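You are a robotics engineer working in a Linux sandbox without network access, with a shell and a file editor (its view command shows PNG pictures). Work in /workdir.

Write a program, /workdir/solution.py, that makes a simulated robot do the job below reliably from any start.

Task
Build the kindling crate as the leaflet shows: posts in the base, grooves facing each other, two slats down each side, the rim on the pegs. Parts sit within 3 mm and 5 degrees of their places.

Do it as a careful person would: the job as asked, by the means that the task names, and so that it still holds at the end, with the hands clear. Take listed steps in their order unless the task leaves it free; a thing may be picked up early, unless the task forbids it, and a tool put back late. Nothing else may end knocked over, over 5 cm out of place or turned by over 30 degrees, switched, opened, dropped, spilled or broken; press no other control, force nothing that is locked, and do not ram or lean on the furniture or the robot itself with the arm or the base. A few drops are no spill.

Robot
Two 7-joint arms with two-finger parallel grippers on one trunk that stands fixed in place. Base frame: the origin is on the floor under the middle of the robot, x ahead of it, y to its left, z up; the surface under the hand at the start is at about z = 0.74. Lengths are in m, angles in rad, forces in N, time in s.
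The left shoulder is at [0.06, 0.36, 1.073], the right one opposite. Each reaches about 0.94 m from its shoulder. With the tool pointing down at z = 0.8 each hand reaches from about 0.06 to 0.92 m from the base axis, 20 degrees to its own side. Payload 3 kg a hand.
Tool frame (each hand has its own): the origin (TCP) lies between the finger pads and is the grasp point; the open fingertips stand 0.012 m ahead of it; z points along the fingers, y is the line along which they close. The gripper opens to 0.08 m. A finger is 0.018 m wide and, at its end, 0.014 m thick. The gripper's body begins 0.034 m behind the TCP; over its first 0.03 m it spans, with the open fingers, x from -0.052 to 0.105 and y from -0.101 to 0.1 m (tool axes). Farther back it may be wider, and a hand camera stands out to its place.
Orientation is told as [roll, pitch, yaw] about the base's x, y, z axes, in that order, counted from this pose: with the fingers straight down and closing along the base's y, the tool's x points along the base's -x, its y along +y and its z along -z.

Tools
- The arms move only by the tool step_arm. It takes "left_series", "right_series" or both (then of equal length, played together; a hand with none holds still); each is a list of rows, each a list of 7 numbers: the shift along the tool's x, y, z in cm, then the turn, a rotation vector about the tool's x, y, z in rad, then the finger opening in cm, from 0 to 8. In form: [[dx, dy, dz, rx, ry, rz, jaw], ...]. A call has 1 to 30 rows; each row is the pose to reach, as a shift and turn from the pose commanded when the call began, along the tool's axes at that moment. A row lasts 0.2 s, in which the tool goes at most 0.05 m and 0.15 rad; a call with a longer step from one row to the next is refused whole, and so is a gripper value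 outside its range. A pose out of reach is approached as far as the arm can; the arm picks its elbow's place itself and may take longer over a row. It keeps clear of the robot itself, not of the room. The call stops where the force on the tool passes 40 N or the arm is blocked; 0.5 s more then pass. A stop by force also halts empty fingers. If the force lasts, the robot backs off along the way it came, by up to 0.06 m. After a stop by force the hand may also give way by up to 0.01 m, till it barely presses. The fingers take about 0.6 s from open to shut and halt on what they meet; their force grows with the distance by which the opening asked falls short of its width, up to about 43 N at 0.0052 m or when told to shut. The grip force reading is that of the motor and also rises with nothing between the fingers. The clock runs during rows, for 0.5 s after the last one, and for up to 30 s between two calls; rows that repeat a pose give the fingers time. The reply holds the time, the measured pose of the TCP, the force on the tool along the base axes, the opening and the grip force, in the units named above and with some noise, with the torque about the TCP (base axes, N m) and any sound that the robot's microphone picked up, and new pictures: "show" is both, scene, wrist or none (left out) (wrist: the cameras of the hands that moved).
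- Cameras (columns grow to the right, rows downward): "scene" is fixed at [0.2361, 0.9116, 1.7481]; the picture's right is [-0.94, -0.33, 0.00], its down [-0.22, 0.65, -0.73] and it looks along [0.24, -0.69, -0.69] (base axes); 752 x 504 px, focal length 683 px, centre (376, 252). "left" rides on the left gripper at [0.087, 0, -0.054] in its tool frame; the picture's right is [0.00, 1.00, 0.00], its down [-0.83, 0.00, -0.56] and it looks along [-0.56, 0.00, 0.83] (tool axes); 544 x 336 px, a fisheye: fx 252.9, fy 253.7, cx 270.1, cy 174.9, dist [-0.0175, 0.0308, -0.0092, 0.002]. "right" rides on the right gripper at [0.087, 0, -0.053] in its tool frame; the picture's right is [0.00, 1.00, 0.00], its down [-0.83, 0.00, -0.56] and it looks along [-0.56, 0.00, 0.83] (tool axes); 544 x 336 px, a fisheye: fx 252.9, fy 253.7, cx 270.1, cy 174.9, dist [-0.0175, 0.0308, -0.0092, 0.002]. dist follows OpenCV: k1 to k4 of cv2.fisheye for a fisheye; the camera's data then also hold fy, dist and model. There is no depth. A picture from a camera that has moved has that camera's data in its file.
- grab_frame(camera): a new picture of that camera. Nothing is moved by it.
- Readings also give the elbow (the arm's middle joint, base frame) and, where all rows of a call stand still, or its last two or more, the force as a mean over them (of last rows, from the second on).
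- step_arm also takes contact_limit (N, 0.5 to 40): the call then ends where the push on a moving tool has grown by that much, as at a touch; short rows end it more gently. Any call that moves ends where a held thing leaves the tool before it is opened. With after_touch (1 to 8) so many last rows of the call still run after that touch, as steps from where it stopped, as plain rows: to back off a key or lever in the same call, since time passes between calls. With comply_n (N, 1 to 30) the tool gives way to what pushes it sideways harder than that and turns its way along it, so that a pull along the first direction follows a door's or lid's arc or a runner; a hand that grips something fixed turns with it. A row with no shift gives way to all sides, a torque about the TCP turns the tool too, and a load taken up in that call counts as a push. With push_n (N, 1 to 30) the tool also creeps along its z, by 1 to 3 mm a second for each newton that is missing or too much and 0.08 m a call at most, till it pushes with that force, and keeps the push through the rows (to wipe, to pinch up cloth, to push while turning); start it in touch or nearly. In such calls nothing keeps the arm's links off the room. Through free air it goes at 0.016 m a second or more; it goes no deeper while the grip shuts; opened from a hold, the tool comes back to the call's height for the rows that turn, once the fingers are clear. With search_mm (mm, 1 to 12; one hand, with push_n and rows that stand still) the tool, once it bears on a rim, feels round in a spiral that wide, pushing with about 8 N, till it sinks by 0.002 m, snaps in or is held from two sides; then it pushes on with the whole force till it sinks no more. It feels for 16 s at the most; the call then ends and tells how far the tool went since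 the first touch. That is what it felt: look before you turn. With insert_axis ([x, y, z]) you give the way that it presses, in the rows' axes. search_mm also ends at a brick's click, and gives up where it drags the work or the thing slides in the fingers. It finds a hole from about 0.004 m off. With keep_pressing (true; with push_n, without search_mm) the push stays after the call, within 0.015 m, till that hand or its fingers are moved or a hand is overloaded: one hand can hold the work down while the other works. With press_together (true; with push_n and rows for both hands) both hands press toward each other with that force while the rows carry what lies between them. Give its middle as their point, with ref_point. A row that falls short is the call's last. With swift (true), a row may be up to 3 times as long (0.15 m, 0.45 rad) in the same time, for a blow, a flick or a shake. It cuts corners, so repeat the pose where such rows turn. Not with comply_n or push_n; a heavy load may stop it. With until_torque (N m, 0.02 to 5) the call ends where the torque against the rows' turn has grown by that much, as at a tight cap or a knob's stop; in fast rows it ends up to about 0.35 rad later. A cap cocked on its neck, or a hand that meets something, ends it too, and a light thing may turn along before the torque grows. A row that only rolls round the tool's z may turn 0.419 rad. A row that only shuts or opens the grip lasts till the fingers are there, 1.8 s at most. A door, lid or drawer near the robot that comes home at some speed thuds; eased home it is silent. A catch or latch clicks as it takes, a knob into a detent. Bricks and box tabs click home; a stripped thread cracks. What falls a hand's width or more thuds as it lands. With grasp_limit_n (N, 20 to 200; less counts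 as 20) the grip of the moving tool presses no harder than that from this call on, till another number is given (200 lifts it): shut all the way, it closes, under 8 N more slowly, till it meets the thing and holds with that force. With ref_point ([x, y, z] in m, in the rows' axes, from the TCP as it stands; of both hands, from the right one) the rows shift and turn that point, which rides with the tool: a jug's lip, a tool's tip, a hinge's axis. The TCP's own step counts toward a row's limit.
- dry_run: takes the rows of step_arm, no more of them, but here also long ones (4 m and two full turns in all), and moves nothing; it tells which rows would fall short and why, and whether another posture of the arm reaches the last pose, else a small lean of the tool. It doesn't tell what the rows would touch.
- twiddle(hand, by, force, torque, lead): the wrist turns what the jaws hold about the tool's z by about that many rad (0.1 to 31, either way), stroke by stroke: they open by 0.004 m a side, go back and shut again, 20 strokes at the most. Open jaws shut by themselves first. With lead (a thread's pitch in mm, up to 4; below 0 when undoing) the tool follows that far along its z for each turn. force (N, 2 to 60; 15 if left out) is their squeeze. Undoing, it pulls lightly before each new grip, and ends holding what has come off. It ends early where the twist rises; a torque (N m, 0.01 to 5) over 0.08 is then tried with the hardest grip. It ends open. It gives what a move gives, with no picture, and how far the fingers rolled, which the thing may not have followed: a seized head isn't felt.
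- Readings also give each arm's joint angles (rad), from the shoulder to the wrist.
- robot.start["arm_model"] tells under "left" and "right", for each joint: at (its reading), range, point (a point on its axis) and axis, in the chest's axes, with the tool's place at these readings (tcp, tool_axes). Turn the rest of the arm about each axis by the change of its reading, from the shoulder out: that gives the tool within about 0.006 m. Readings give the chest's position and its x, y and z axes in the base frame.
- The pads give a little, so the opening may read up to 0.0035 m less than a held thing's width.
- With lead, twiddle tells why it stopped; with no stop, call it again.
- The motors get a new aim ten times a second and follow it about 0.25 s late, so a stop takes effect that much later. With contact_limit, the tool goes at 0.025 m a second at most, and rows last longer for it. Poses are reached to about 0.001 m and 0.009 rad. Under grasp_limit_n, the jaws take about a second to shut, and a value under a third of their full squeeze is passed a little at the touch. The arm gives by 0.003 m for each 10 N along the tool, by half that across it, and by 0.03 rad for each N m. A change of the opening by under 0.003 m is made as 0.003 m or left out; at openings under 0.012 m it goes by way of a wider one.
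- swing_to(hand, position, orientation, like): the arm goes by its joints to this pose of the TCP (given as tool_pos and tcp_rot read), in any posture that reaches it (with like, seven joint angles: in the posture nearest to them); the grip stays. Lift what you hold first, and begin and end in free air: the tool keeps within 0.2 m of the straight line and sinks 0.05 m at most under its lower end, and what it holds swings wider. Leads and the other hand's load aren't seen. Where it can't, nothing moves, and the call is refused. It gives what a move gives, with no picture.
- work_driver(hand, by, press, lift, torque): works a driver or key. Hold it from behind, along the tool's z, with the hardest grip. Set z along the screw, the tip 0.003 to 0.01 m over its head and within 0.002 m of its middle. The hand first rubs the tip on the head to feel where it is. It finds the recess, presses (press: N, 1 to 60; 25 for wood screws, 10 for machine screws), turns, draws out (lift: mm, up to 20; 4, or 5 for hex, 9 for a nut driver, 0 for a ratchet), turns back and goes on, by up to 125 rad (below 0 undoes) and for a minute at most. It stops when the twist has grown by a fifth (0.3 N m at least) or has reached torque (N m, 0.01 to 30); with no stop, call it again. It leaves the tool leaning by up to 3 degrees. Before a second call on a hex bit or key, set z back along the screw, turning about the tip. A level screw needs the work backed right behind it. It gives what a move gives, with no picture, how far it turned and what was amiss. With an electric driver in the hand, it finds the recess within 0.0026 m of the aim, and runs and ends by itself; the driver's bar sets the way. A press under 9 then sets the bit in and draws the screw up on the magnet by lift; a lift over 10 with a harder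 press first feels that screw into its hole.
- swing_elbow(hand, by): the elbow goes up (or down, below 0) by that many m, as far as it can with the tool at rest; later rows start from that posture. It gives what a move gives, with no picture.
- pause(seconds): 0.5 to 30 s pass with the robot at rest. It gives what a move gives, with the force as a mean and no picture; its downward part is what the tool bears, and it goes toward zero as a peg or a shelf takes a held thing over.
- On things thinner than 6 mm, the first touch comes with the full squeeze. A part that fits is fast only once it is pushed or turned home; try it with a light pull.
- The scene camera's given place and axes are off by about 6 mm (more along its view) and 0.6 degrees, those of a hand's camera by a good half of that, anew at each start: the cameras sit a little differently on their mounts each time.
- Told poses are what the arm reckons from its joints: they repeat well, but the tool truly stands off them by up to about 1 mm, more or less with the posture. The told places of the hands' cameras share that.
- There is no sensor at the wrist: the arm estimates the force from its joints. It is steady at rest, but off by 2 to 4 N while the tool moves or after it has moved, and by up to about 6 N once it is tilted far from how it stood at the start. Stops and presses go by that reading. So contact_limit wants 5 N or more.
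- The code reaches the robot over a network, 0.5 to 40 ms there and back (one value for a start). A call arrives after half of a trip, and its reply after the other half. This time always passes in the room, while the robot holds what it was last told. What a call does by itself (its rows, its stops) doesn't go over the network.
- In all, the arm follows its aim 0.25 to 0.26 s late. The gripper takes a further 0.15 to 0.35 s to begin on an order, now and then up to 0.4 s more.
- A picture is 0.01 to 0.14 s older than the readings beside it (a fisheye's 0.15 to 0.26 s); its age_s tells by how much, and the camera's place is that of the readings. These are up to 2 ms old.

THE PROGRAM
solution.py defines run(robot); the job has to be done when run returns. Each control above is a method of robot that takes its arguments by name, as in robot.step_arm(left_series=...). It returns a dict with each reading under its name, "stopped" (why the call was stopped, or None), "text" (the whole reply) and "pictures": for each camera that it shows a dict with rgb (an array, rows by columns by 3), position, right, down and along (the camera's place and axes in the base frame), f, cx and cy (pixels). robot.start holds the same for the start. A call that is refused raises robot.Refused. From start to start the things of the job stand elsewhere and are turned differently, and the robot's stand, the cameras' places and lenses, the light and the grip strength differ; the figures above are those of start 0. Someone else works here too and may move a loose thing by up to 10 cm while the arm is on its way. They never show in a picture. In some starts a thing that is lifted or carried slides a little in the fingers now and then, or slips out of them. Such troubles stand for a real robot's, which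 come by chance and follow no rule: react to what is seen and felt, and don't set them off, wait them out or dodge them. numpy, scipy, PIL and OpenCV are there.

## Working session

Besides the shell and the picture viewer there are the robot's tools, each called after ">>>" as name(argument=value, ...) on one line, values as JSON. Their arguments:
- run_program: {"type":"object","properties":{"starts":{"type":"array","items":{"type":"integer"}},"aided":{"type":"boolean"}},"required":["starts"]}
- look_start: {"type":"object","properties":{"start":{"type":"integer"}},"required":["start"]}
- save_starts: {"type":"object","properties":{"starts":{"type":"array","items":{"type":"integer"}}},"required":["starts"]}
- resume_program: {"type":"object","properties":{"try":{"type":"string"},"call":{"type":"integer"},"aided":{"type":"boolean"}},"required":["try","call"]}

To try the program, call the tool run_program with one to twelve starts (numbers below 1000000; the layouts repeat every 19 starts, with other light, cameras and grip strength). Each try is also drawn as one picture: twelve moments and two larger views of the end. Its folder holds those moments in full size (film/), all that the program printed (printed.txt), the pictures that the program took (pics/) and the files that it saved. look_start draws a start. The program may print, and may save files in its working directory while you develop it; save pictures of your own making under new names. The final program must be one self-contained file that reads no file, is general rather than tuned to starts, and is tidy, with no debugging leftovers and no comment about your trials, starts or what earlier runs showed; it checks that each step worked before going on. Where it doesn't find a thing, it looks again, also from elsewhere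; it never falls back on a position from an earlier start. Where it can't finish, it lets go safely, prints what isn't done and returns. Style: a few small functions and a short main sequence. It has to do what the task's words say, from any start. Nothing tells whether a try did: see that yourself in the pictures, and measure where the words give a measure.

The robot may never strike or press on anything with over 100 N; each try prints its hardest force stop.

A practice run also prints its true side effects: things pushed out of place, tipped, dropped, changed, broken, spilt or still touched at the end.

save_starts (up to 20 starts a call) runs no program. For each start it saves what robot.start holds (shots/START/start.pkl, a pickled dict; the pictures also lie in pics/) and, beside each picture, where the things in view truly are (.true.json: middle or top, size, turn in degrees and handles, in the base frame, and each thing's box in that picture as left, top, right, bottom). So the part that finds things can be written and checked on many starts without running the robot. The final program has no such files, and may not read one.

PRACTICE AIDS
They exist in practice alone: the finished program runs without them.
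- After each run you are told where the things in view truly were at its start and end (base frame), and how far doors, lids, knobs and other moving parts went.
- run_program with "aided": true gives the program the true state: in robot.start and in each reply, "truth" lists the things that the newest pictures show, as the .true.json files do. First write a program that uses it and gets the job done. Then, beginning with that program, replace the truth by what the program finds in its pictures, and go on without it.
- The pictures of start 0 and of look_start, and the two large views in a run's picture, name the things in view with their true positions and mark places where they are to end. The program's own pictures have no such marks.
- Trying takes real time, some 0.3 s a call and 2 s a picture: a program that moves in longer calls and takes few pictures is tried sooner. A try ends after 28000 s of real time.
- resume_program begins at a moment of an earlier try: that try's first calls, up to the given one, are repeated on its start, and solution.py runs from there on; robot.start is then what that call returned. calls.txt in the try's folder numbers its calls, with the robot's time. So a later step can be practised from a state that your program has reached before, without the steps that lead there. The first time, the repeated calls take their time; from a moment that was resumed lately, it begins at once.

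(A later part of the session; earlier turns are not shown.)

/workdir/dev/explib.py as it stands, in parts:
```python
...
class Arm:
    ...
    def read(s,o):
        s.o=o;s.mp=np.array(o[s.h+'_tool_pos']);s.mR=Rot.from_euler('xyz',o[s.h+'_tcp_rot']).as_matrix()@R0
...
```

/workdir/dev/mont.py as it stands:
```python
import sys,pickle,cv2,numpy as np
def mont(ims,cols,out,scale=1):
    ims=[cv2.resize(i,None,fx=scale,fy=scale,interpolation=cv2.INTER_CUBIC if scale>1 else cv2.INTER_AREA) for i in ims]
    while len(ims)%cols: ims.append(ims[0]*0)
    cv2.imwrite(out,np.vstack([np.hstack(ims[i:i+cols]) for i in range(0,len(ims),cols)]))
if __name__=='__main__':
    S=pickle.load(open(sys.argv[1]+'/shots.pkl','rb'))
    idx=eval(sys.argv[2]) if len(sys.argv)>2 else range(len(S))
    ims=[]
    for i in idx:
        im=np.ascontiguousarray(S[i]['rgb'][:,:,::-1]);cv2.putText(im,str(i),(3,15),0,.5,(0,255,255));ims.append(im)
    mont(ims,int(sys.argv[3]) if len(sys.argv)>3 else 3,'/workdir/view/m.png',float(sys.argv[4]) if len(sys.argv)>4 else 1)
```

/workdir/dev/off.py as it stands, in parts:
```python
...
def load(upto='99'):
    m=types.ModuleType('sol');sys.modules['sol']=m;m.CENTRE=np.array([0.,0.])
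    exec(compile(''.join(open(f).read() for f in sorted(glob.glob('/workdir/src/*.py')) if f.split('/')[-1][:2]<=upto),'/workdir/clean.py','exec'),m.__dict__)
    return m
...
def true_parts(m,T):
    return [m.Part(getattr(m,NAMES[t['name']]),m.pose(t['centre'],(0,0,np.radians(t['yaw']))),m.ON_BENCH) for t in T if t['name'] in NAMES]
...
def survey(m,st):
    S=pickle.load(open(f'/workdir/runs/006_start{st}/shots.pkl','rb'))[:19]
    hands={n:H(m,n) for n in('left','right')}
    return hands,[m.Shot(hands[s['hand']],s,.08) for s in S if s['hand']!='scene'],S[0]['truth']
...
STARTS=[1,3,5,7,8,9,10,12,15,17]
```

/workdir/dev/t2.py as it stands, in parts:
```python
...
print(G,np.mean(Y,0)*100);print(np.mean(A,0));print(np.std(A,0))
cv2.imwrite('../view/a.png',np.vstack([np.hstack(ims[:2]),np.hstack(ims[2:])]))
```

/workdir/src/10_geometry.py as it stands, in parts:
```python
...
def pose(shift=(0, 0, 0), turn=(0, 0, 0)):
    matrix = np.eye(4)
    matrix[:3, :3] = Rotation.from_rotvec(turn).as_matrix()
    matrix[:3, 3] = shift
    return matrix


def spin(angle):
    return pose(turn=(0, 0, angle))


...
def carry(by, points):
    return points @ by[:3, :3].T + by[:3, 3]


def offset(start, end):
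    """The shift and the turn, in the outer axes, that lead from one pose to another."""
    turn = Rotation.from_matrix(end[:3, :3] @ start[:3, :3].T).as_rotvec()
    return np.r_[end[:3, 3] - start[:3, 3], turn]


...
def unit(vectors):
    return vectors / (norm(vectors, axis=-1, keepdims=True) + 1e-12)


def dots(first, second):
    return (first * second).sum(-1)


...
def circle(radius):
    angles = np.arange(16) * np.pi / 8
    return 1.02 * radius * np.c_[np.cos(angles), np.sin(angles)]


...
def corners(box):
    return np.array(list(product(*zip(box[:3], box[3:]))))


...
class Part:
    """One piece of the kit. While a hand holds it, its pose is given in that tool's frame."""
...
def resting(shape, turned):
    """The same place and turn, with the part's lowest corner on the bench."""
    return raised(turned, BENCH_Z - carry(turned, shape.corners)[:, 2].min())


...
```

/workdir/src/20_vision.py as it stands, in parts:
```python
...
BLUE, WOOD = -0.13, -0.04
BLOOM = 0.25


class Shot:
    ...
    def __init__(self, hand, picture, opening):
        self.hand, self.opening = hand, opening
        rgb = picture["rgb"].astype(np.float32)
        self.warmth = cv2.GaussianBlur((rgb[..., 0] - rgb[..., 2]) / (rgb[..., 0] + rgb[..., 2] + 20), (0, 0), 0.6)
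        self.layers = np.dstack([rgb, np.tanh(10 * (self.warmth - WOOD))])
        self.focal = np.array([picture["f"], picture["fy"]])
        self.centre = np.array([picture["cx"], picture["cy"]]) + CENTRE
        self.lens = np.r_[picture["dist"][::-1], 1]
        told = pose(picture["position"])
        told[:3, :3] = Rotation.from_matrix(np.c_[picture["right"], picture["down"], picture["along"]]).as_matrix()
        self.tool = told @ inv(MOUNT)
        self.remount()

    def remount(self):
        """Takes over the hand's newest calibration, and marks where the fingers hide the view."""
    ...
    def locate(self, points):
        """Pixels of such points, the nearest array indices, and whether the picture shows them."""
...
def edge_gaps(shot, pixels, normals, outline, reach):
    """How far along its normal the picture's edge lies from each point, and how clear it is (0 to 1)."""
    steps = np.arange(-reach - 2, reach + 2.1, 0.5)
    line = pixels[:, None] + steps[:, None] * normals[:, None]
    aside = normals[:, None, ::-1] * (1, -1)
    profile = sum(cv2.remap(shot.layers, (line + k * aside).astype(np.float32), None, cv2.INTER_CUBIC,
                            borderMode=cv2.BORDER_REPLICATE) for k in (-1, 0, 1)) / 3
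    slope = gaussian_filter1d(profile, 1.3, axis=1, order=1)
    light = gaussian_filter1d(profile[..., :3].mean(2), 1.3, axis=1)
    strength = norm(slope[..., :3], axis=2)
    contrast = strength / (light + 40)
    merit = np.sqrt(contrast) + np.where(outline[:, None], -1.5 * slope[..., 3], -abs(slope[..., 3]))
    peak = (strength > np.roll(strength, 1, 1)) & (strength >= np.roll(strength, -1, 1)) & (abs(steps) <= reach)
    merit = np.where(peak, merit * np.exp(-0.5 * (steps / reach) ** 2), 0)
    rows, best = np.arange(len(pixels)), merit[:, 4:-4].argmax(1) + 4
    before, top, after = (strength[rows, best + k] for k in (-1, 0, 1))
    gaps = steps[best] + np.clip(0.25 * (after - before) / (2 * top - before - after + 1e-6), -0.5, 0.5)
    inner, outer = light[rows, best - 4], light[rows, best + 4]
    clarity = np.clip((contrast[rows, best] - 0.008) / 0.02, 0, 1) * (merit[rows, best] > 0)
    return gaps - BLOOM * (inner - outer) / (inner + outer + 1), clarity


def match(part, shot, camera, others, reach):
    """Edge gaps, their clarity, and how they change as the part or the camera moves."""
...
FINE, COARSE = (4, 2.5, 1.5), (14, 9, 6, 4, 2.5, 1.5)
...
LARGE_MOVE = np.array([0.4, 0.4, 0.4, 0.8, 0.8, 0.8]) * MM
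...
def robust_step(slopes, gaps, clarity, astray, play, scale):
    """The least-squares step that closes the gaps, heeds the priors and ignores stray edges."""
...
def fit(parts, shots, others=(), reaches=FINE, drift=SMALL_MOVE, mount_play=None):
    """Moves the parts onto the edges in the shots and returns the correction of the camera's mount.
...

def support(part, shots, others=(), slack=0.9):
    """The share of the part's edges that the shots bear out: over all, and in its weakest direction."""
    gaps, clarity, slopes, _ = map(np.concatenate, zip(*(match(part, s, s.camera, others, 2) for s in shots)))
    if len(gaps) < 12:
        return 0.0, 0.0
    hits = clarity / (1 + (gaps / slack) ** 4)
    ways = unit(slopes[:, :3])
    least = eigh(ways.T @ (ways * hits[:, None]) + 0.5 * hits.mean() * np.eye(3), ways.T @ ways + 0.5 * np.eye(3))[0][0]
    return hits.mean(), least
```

```bash
cd /workdir && python3 - <<'E'
s=open('/workdir/src/20_vision.py').read()
s=s.replace("BLOOM = 0.25\n","GAMMA = 1.9\n").replace(" + CENTRE","")
s=s.replace("np.dstack([rgb, np.tanh","np.dstack([(rgb / 255) ** GAMMA, np.tanh")
s=s.replace("contrast = strength / (light + 40)","contrast = strength / (light + 0.04)")
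s=s.replace("""    inner, outer = light[rows, best - 4], light[rows, best + 4]
    clarity = np.clip((contrast[rows, best] - 0.008) / 0.02, 0, 1) * (merit[rows, best] > 0)
    return gaps - BLOOM * (inner - outer) / (inner + outer + 1), clarity""","""    clarity = np.clip((contrast[rows, best] - 0.02) / 0.04, 0, 1) * (merit[rows, best] > 0)
    return gaps + 0.1 * outline, clarity""")
a=s.index("def support(")
s=s[:a]+'''def edge_hits(part, shots, others):
    """For each edge point in view, how well the picture bears it out (0 to 1), and the way it tests."""
    gaps, clarity, slopes, _ = map(np.concatenate, zip(*(match(part, s, s.camera, others, 2) for s in shots)))
    slack = 0.8 + 0.2 * MM * norm(slopes[:, :3], axis=1)
    return clarity / (1 + (gaps / slack) ** 4), unit(slopes[:, :3])


def support(part, shots, others=()):
    """The share of the part's edges that the shots bear out, in the direction where it is least."""
    hits, ways = edge_hits(part, shots, others)
    if len(hits) < 12:
        return 0.0
    floor = (0.5 + 0.005 * len(hits)) * np.eye(3)
    return eigh(ways.T @ (ways * hits[:, None]) + hits.mean() * floor, ways.T @ ways + floor)[0][0]


def face_grooves(post, shots, others):
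    """Gives a post the quarter turn at which its grooves agree best with the shots."""
    trials = [Part(POST, post.pose @ spin(k * np.pi / 2), post.play, post.held) for k in range(4)]
    others = [other for other in others if other is not post]
    post.pose = max(trials, key=lambda trial: (edge_hits(trial, shots, others)[0] - 0.55).sum()).pose


'''
open('/workdir/src/20_vision.py','w').write(s)
E
cat > src/30_find.py <<'E'
# ---------------------------------------------------------------- finding the parts

CELL = 3 * MM
MAP_CORNER, MAP_SIZE = np.array([0.12, -0.75]), (340, 500)
MAP = MAP_CORNER + CELL * np.moveaxis(np.indices(MAP_SIZE), 0, -1)
LAYERS = np.array([0, 8, 20, 33, 70, 100]) * MM

# The ways a part can rest on the bench: its turn, and the layers that it fills.
UPRIGHT = {BASE: (pose(), [0, 1]), RIM: (pose(), [0, 1]), POST: (pose(), [2, 3, 4, 5]),
           LONG: (pose(), [1, 2, 3]), SHORT: (pose(), [1, 2, 3])}
FALLEN = {POST: (pose(turn=(0, np.pi / 2, 0)), [1, 2, 3]),
          LONG: (pose(turn=(np.pi / 2, 0, 0)), [0, 1]), SHORT: (pose(turn=(np.pi / 2, 0, 0)), [0, 1])}


def grown(mask, distance):
    size = 2 * round(distance / CELL) + 1
    return cv2.dilate(mask, cv2.getStructuringElement(cv2.MORPH_ELLIPSE, (size, size)))


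def heights(parts, corner=MAP_CORNER, size=MAP_SIZE):
    """A map of how high the parts stand over the bench."""
    tops = np.zeros(size, np.float32)
    solids = [carry(part.pose, corners(box)) for part in parts if not part.held for box in part.shape.boxes]
    for points in sorted(solids, key=lambda points: points[:, 2].max()):
        cells = np.rint((points[:, :2] - corner)[:, ::-1] / CELL * 16).astype(np.int32)
        cv2.fillConvexPoly(tops, cv2.convexHull(cells), points[:, 2].max() - BENCH_Z, shift=4)
    return tops


def carve(shots):
    """For each layer, a map of where the shots see no blue behind; and a map of the bare bench."""
    wood, blue = np.zeros((2, len(LAYERS), *MAP_SIZE), np.float32)
    for shot, (i, height) in product(shots, enumerate(LAYERS)):
        points = np.insert(MAP.reshape(-1, 2), 2, BENCH_Z + height, axis=1)
        points = carry(inv(shot.camera), points).astype(np.float32)
        _, cells, shown = shot.locate(points)
        weight = shown / dots(points, points)
        wood[i] += (weight * (shot.warmth[cells] > WOOD)).reshape(MAP_SIZE)
        blue[i] += (weight * (shot.warmth[cells] < BLUE)).reshape(MAP_SIZE)
    return wood / (wood + 3 * blue + 0.1), blue[0] > 0.3 * wood[0]


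def bench_top(bare):
    """The largest bare patch, with the holes that parts make in it filled."""
    patch = cv2.morphologyEx(bare.astype(np.uint8), cv2.MORPH_OPEN, np.ones((3, 3), np.uint8))
    outlines, _ = cv2.findContours(patch, cv2.RETR_EXTERNAL, cv2.CHAIN_APPROX_SIMPLE)
    return cv2.drawContours(np.zeros_like(patch), sorted(outlines, key=cv2.contourArea)[-1:], -1, 1, -1)


def likely_poses(shape, rest, solid):
    """Poses, best first, at which the part's footprint is filled and a ring around it is empty."""
    turn, layers = rest
    column = solid[layers].min(0)
    radius = int(norm(shape.half) / CELL) + 6
    best, best_yaw = np.zeros((2, *MAP_SIZE), np.float32)
    for yaw in np.radians(np.arange(0, 180, 3)):
        trial = Part(shape, resting(shape, spin(yaw) @ turn), ON_BENCH)
        inside = np.sign(heights([trial], -radius * CELL, (2 * radius + 1,) * 2))
        ring = grown(inside, 12 * MM) - grown(inside, 3 * MM)
        score = cv2.filter2D(column, -1, inside / inside.sum() - ring / ring.sum())
        best, best_yaw = np.maximum(score, best), np.where(score > best, yaw, best_yaw)
    for _ in range(10):
        cell = np.unravel_index(best.argmax(), MAP_SIZE)
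        if best[cell] < 0.3:
            return
        yield resting(shape, pose((*MAP[cell], 0), (0, 0, best_yaw[cell])) @ turn)
        cv2.circle(best, (int(cell[1]), int(cell[0])), 8, 0, -1)


def overlap(part, others):
    """The share of a part's footprint that others stand on too."""
    own = heights([part]) > 0
    return (heights(others)[own] > 0).mean() if own.any() else 1.0


def find(shape, rest, solid, shots, known):
    """Adds to the known parts those of this shape that rest in this way, up to the kit's count."""
    missing = KIT[shape] - sum(part.shape is shape for part in known)
    if not missing:
        return
    trials = {}
    for start in likely_poses(shape, rest, solid * (grown(heights(known), 3 * MM) == 0)):
        part = Part(shape, start, ON_BENCH)
        if overlap(part, [trial for trial in trials if trials[trial] > 0.75]) < 0.3:
            close = sorted(shots, key=lambda shot: -view_worth(shot, part))[:5]
            fit([part], close, known, COARSE[1:], LARGE_MOVE)
            if shape is POST:
                face_grooves(part, close, known)
            trials[part] = support(part, close, known)
    for part in sorted(trials, key=trials.get, reverse=True):
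        if missing and trials[part] > 0.5 and overlap(part, known) < 0.3:
            known.append(part)
            missing -= 1
    return trials


def view_worth(shot, part):
    """How large and how whole a shot shows the part."""
    points = carry(inv(shot.camera) @ part.pose, part.shape.corners)
    return np.mean(shot.locate(points)[2] / dots(points, points))


E
cat > dev/t.py <<'E'
from off import *
import cv2
m=load('30');ims=[]
def err(p,Q):
    q=min([q for q in Q if q.shape is p.shape],key=lambda q:np.linalg.norm(q.pose[:3,3]-p.pose[:3,3]));o=m.offset(q.pose,p.pose)
    per=360 if p.shape is m.POST else 180
    return np.linalg.norm(o[:3])*1000,abs((np.degrees(o[5])+per/2)%per-per/2)
for st in STARTS:
    hands,shots,T=survey(m,st);Q=true_parts(m,T);t0=time.time()
    first=shots[:6]+shots[10:14];known=[]
    solid,bare=m.carve(first);m.find(m.BASE,m.UPRIGHT[m.BASE],solid,first,known);e0=err(known[0],Q)
    for h in hands.values():
        ss=[s for s in shots if s.hand is h][-6:]
        h.mount=h.mount@m.fit(known,ss,(),m.COARSE,m.LARGE_MOVE,m.MOUNT_PLAY)
    for s in shots:s.remount()
    solid,bare=m.carve(shots);top=m.bench_top(bare);t1=time.time()
    for sh in m.KIT:
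        tr=m.find(sh,m.UPRIGHT[sh],solid,shots,known)
        if tr: print('  ',sh.name,np.array(sorted(tr.values())[::-1]))
    print(st,np.round(e0,1),len(known),np.max([err(p,Q) for p in known],0),round(t1-t0,1),round(time.time()-t1,1))
    ims.append((np.dstack([top*.5,solid[1:4].min(0),solid[:2].min(0)])*255).astype(np.uint8)[::-1,::-1])
from mont import mont;mont(ims[:9],3,'../view/a.png')
E
cd dev; export OMP_NUM_THREADS=1; time python3 t.py
```

```text
   rim [0.17 0.12]
   post [0.77 0.65 0.53 0.37 0.25 0.21 0.18 0.18 0.16 0.05]
   long slat [0.44 0.42 0.32 0.3  0.29 0.21 0.17 0.16 0.14 0.13]
   short slat [0.56 0.52 0.52 0.52 0.33 0.31 0.29 0.28 0.28 0.13]
1 [402.6   5.3] 8 [398.07  28.47] 4.2 3.4
   rim [0.9]
   post [0.85 0.82 0.8  0.76 0.49 0.38 0.36 0.18 0.13 0.13]
   long slat [0.95 0.94 0.85 0.71 0.22 0.16]
   short slat [0.89 0.82 0.76 0.72 0.14]
3 [6.1 0.2] 14 [1.73 0.56] 4.0 2.7
   rim [0.21 0.1  0.09 0.05]
   post [0.29 0.27 0.25 0.24 0.23 0.23 0.22 0.2  0.17 0.06]
   long slat [0.39 0.37 0.37 0.32 0.25 0.22 0.21 0.21 0.19 0.19]
   short slat [0.51 0.45 0.45 0.41 0.38 0.34 0.23 0.23 0.19 0.13]
5 [404.9  48. ] 2 [407.08  47.75] 3.5 3.0
   rim [0.93]
   post [0.78 0.75 0.75 0.66 0.28 0.21 0.12 0.11 0.09 0.07]
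   long slat [0.94 0.87 0.87 0.83 0.3  0.3  0.25 0.21 0.14 0.14]
   short slat [0.92 0.79 0.79 0.78 0.65 0.23 0.17 0.15 0.14 0.11]
7 [4.  0.6] 14 [1.54 0.71] 3.4 3.1
   rim [0.78]
   post [0.81 0.8  0.73 0.63 0.33 0.29 0.24 0.21 0.14 0.06]
   long slat [0.75 0.64 0.59 0.58 0.37 0.34 0.3  0.28]
   short slat [0.86 0.84 0.74 0.73 0.7  0.3  0.25]
8 [8.5 0. ] 14 [3.34 0.7 ] 4.1 3.4Traceback (most recent call last):
  File "/workdir/dev/t.py", line 11, in <module>
    solid,bare=m.carve(first);m.find(m.BASE,m.UPRIGHT[m.BASE],solid,first,known);e0=err(known[0],Q)
                                                                                        ~~~~~^^^
IndexError: list index out of range

real	0m37.589s
user	0m37.072s
sys	0m0.416s
```

View /workdir/view/a.png

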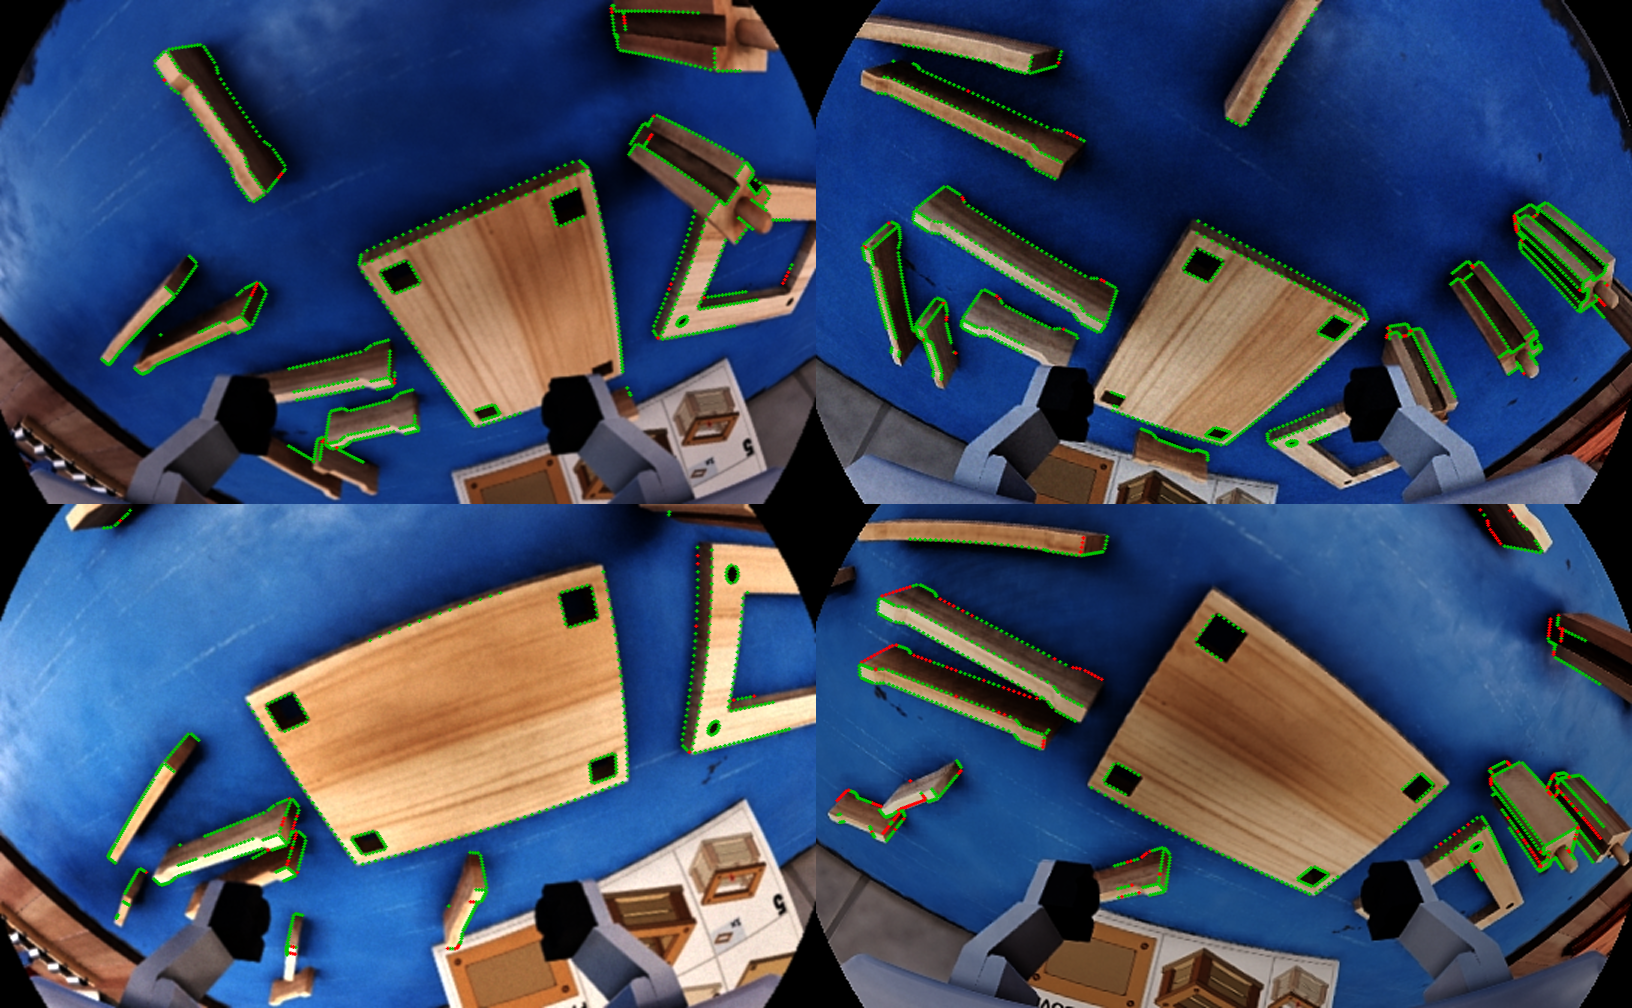

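```bash
cd /workdir && python3 - <<'E'
s=open('/workdir/src/20_vision.py').read()
a=s.index("def edge_hits(");b=s.index("def support(")
s=s[:a]+'''def edge_hits(part, shots, others):
    """For each edge point in view, how well the picture bears it out (0 to 1), and the way it tests."""
    hits, ways = [], []
    for shot in shots:
        gaps, clarity, slopes, by_camera = match(part, shot, shot.camera, others, 3)
        gaps = gaps - by_camera @ robust_step(by_camera, gaps, clarity, 0, LARGE_MOVE, 0.8)[0]
        slack = 0.7 + 0.15 * MM * norm(slopes[:, :3], axis=1)
        hits.append(clarity / (1 + (gaps / slack) ** 4))
        ways.append(unit(slopes[:, :3]))
    return np.concatenate(hits), np.concatenate(ways)


'''+s[b:]
open('/workdir/src/20_vision.py','w').write(s)
s=open('/workdir/src/30_find.py').read()
s=s.replace("        if best[cell] < 0.3:\n            return\n","        if best[cell] < 0.3:\n            return\n        global SC;SC=best[cell]\n").replace("trials[part] = support(part, close, known)","trials[part] = support(part, close, known);part.sc=SC")
open('/workdir/src/30_find.py','w').write(s)
s=open('/workdir/dev/t.py').read()
s=s.replace("m.find(m.BASE,m.UPRIGHT[m.BASE],solid,first,known);","known=[m.Part(m.BASE,next(m.likely_poses(m.BASE,m.UPRIGHT[m.BASE],solid)),m.ON_BENCH)];print([round(float(m.SC),2) for _ in m.likely_poses(m.BASE,m.UPRIGHT[m.BASE],solid)]);")
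s=s.replace("np.array(sorted(tr.values())[::-1])","' '.join('%.2f/%.2f%s'%(tr[p],p.sc,'*' if err(p,Q)[0]<4 else '') for p in sorted(tr,key=tr.get)[::-1][:6])")
open('/workdir/dev/t.py','w').write(s)
E
cd dev; export OMP_NUM_THREADS=1; time python3 t.py
```

```text
[0.9, 0.66, 0.65, 0.62, 0.57, 0.56, 0.55, 0.53, 0.51, 0.51]
   rim 0.97/0.89* 0.08/0.33
   post 0.93/0.83* 0.92/0.88* 0.88/0.81* 0.88/0.77* 0.28/0.54 0.21/0.56
   long slat 0.95/0.91* 0.94/0.89* 0.91/0.88* 0.86/0.73*
   short slat 0.96/0.83* 0.91/0.80* 0.90/0.70* 0.89/0.77* 0.32/0.71 0.32/0.70
1 [4.1 1. ] 14 [1.89 0.6 ] 4.0 3.1
[0.9, 0.67, 0.67, 0.57, 0.56, 0.56, 0.55, 0.55, 0.55, 0.49]
   rim 0.92/0.93*
   post 0.90/0.83* 0.89/0.84* 0.79/0.85* 0.79/0.86* 0.43/0.67 0.27/0.48
   long slat 0.95/0.90* 0.94/0.82* 0.86/0.93* 0.83/0.90*
   short slat 0.87/0.90* 0.82/0.82* 0.77/0.92* 0.68/0.72* 0.13/0.73
3 [2.2 1. ] 14 [1.73 0.56] 3.8 2.7
[0.9, 0.7, 0.68, 0.57, 0.57, 0.52, 0.51, 0.51, 0.5, 0.49]
   rim 0.96/0.91*
   post 0.93/0.81* 0.80/0.79* 0.68/0.84* 0.54/0.64* 0.35/0.66 0.28/0.52
   long slat 0.96/0.86* 0.92/0.90* 0.87/0.88* 0.83/0.92*
   short slat 0.87/0.92* 0.84/0.88* 0.82/0.87* 0.67/0.86* 0.39/0.68 0.30/0.72
5 [3.6 0. ] 14 [1.95 0.56] 3.6 2.8
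[0.91, 0.67, 0.66, 0.57, 0.55, 0.55, 0.54, 0.52, 0.49, 0.48]
   rim 0.92/0.88*
   post 0.92/0.84* 0.91/0.78* 0.83/0.81* 0.75/0.79* 0.33/0.52 0.19/0.54
   long slat 0.94/0.79* 0.92/0.88* 0.92/0.80* 0.88/0.82* 0.34/0.74 0.33/0.72
   short slat 0.91/0.78* 0.90/0.82* 0.82/0.78* 0.81/0.77* 0.50/0.71 0.47/0.72
7 [2.2 1. ] 14 [1.23 0.67] 3.7 3.0
[0.91, 0.67, 0.65, 0.56, 0.56, 0.54, 0.51, 0.5, 0.49, 0.49]
   rim 0.92/0.90*
   post 0.89/0.83* 0.83/0.78* 0.80/0.83* 0.61/0.87* 0.25/0.48 0.22/0.51
   long slat 0.93/0.85* 0.93/0.89* 0.92/0.90* 0.88/0.79*
   short slat 0.95/0.86* 0.92/0.81* 0.91/0.80* 0.87/0.78* 0.04/0.57
8 [6.4 1. ] 14 [1.54 0.62] 3.4 2.7
[0.86, 0.67, 0.66, 0.57, 0.55, 0.54, 0.53, 0.53, 0.51, 0.48]
   rim 0.93/0.86* 0.30/0.36 0.20/0.34
   post 0.87/0.78* 0.81/0.67* 0.78/0.76* 0.75/0.76* 0.28/0.51 0.26/0.50
   long slat 0.91/0.77* 0.88/0.78* 0.87/0.77* 0.30/0.64 0.14/0.63
   short slat 0.92/0.77* 0.91/0.75* 0.84/0.79* 0.33/0.62 0.32/0.71 0.29/0.70
9 [6.3 0. ] 12 [2.08 0.86] 3.4 2.7
[0.92, 0.68, 0.67, 0.58, 0.56, 0.55, 0.55, 0.54, 0.5, 0.49]
   rim 0.90/0.89*
   post 0.88/0.82* 0.87/0.87* 0.84/0.85* 0.83/0.84* 0.11/0.48 0.07/0.51
   long slat 0.93/0.87* 0.89/0.81* 0.80/0.81* 0.23/0.77 0.23/0.82 0.14/0.80
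   short slat 0.95/0.85* 0.93/0.88* 0.90/0.79* 0.86/0.79* 0.61/0.80 0.43/0.79
10 [2. 0.] 13 [1.69 0.64] 3.3 2.8
[0.89, 0.66, 0.65, 0.56, 0.53, 0.53, 0.52, 0.52, 0.52, 0.51]
   rim 0.90/0.88*
   post 0.92/0.87* 0.88/0.81* 0.85/0.89* 0.79/0.82* 0.21/0.55 0.17/0.43
   long slat 0.94/0.83* 0.92/0.91* 0.91/0.86* 0.91/0.77*
   short slat 0.98/0.85* 0.97/0.88* 0.93/0.86* 0.79/0.75*
12 [1. 1.] 14 [1.86 0.45] 3.5 2.7
[0.84, 0.65, 0.62, 0.55, 0.54, 0.53, 0.52, 0.51, 0.51, 0.49]
   rim 0.97/0.94* 0.09/0.39
   post 0.85/0.79* 0.84/0.88* 0.80/0.81* 0.49/0.82* 0.23/0.44 0.20/0.43
   long slat 0.93/0.90* 0.91/0.85* 0.90/0.90* 0.90/0.88*
   short slat 0.89/0.87* 0.88/0.89* 0.86/0.78* 0.80/0.89* 0.21/0.68 0.20/0.65
15 [4. 1.] 13 [1.69 0.6 ] 3.5 2.6
[0.91, 0.68, 0.67, 0.6, 0.57, 0.57, 0.55, 0.53, 0.52, 0.5]
   rim 0.93/0.90*
   post 0.93/0.78* 0.82/0.87* 0.81/0.79* 0.78/0.82* 0.29/0.64 0.26/0.55
   long slat 0.94/0.83* 0.91/0.86* 0.91/0.85* 0.89/0.81* 0.32/0.71
   short slat 0.95/0.84* 0.92/0.84* 0.91/0.85* 0.79/0.81* 0.45/0.61 0.31/0.76
17 [0. 1.] 14 [2.47 0.67] 3.5 2.8
real	1m4.652s
user	1m4.030s
sys	0m0.444s
```

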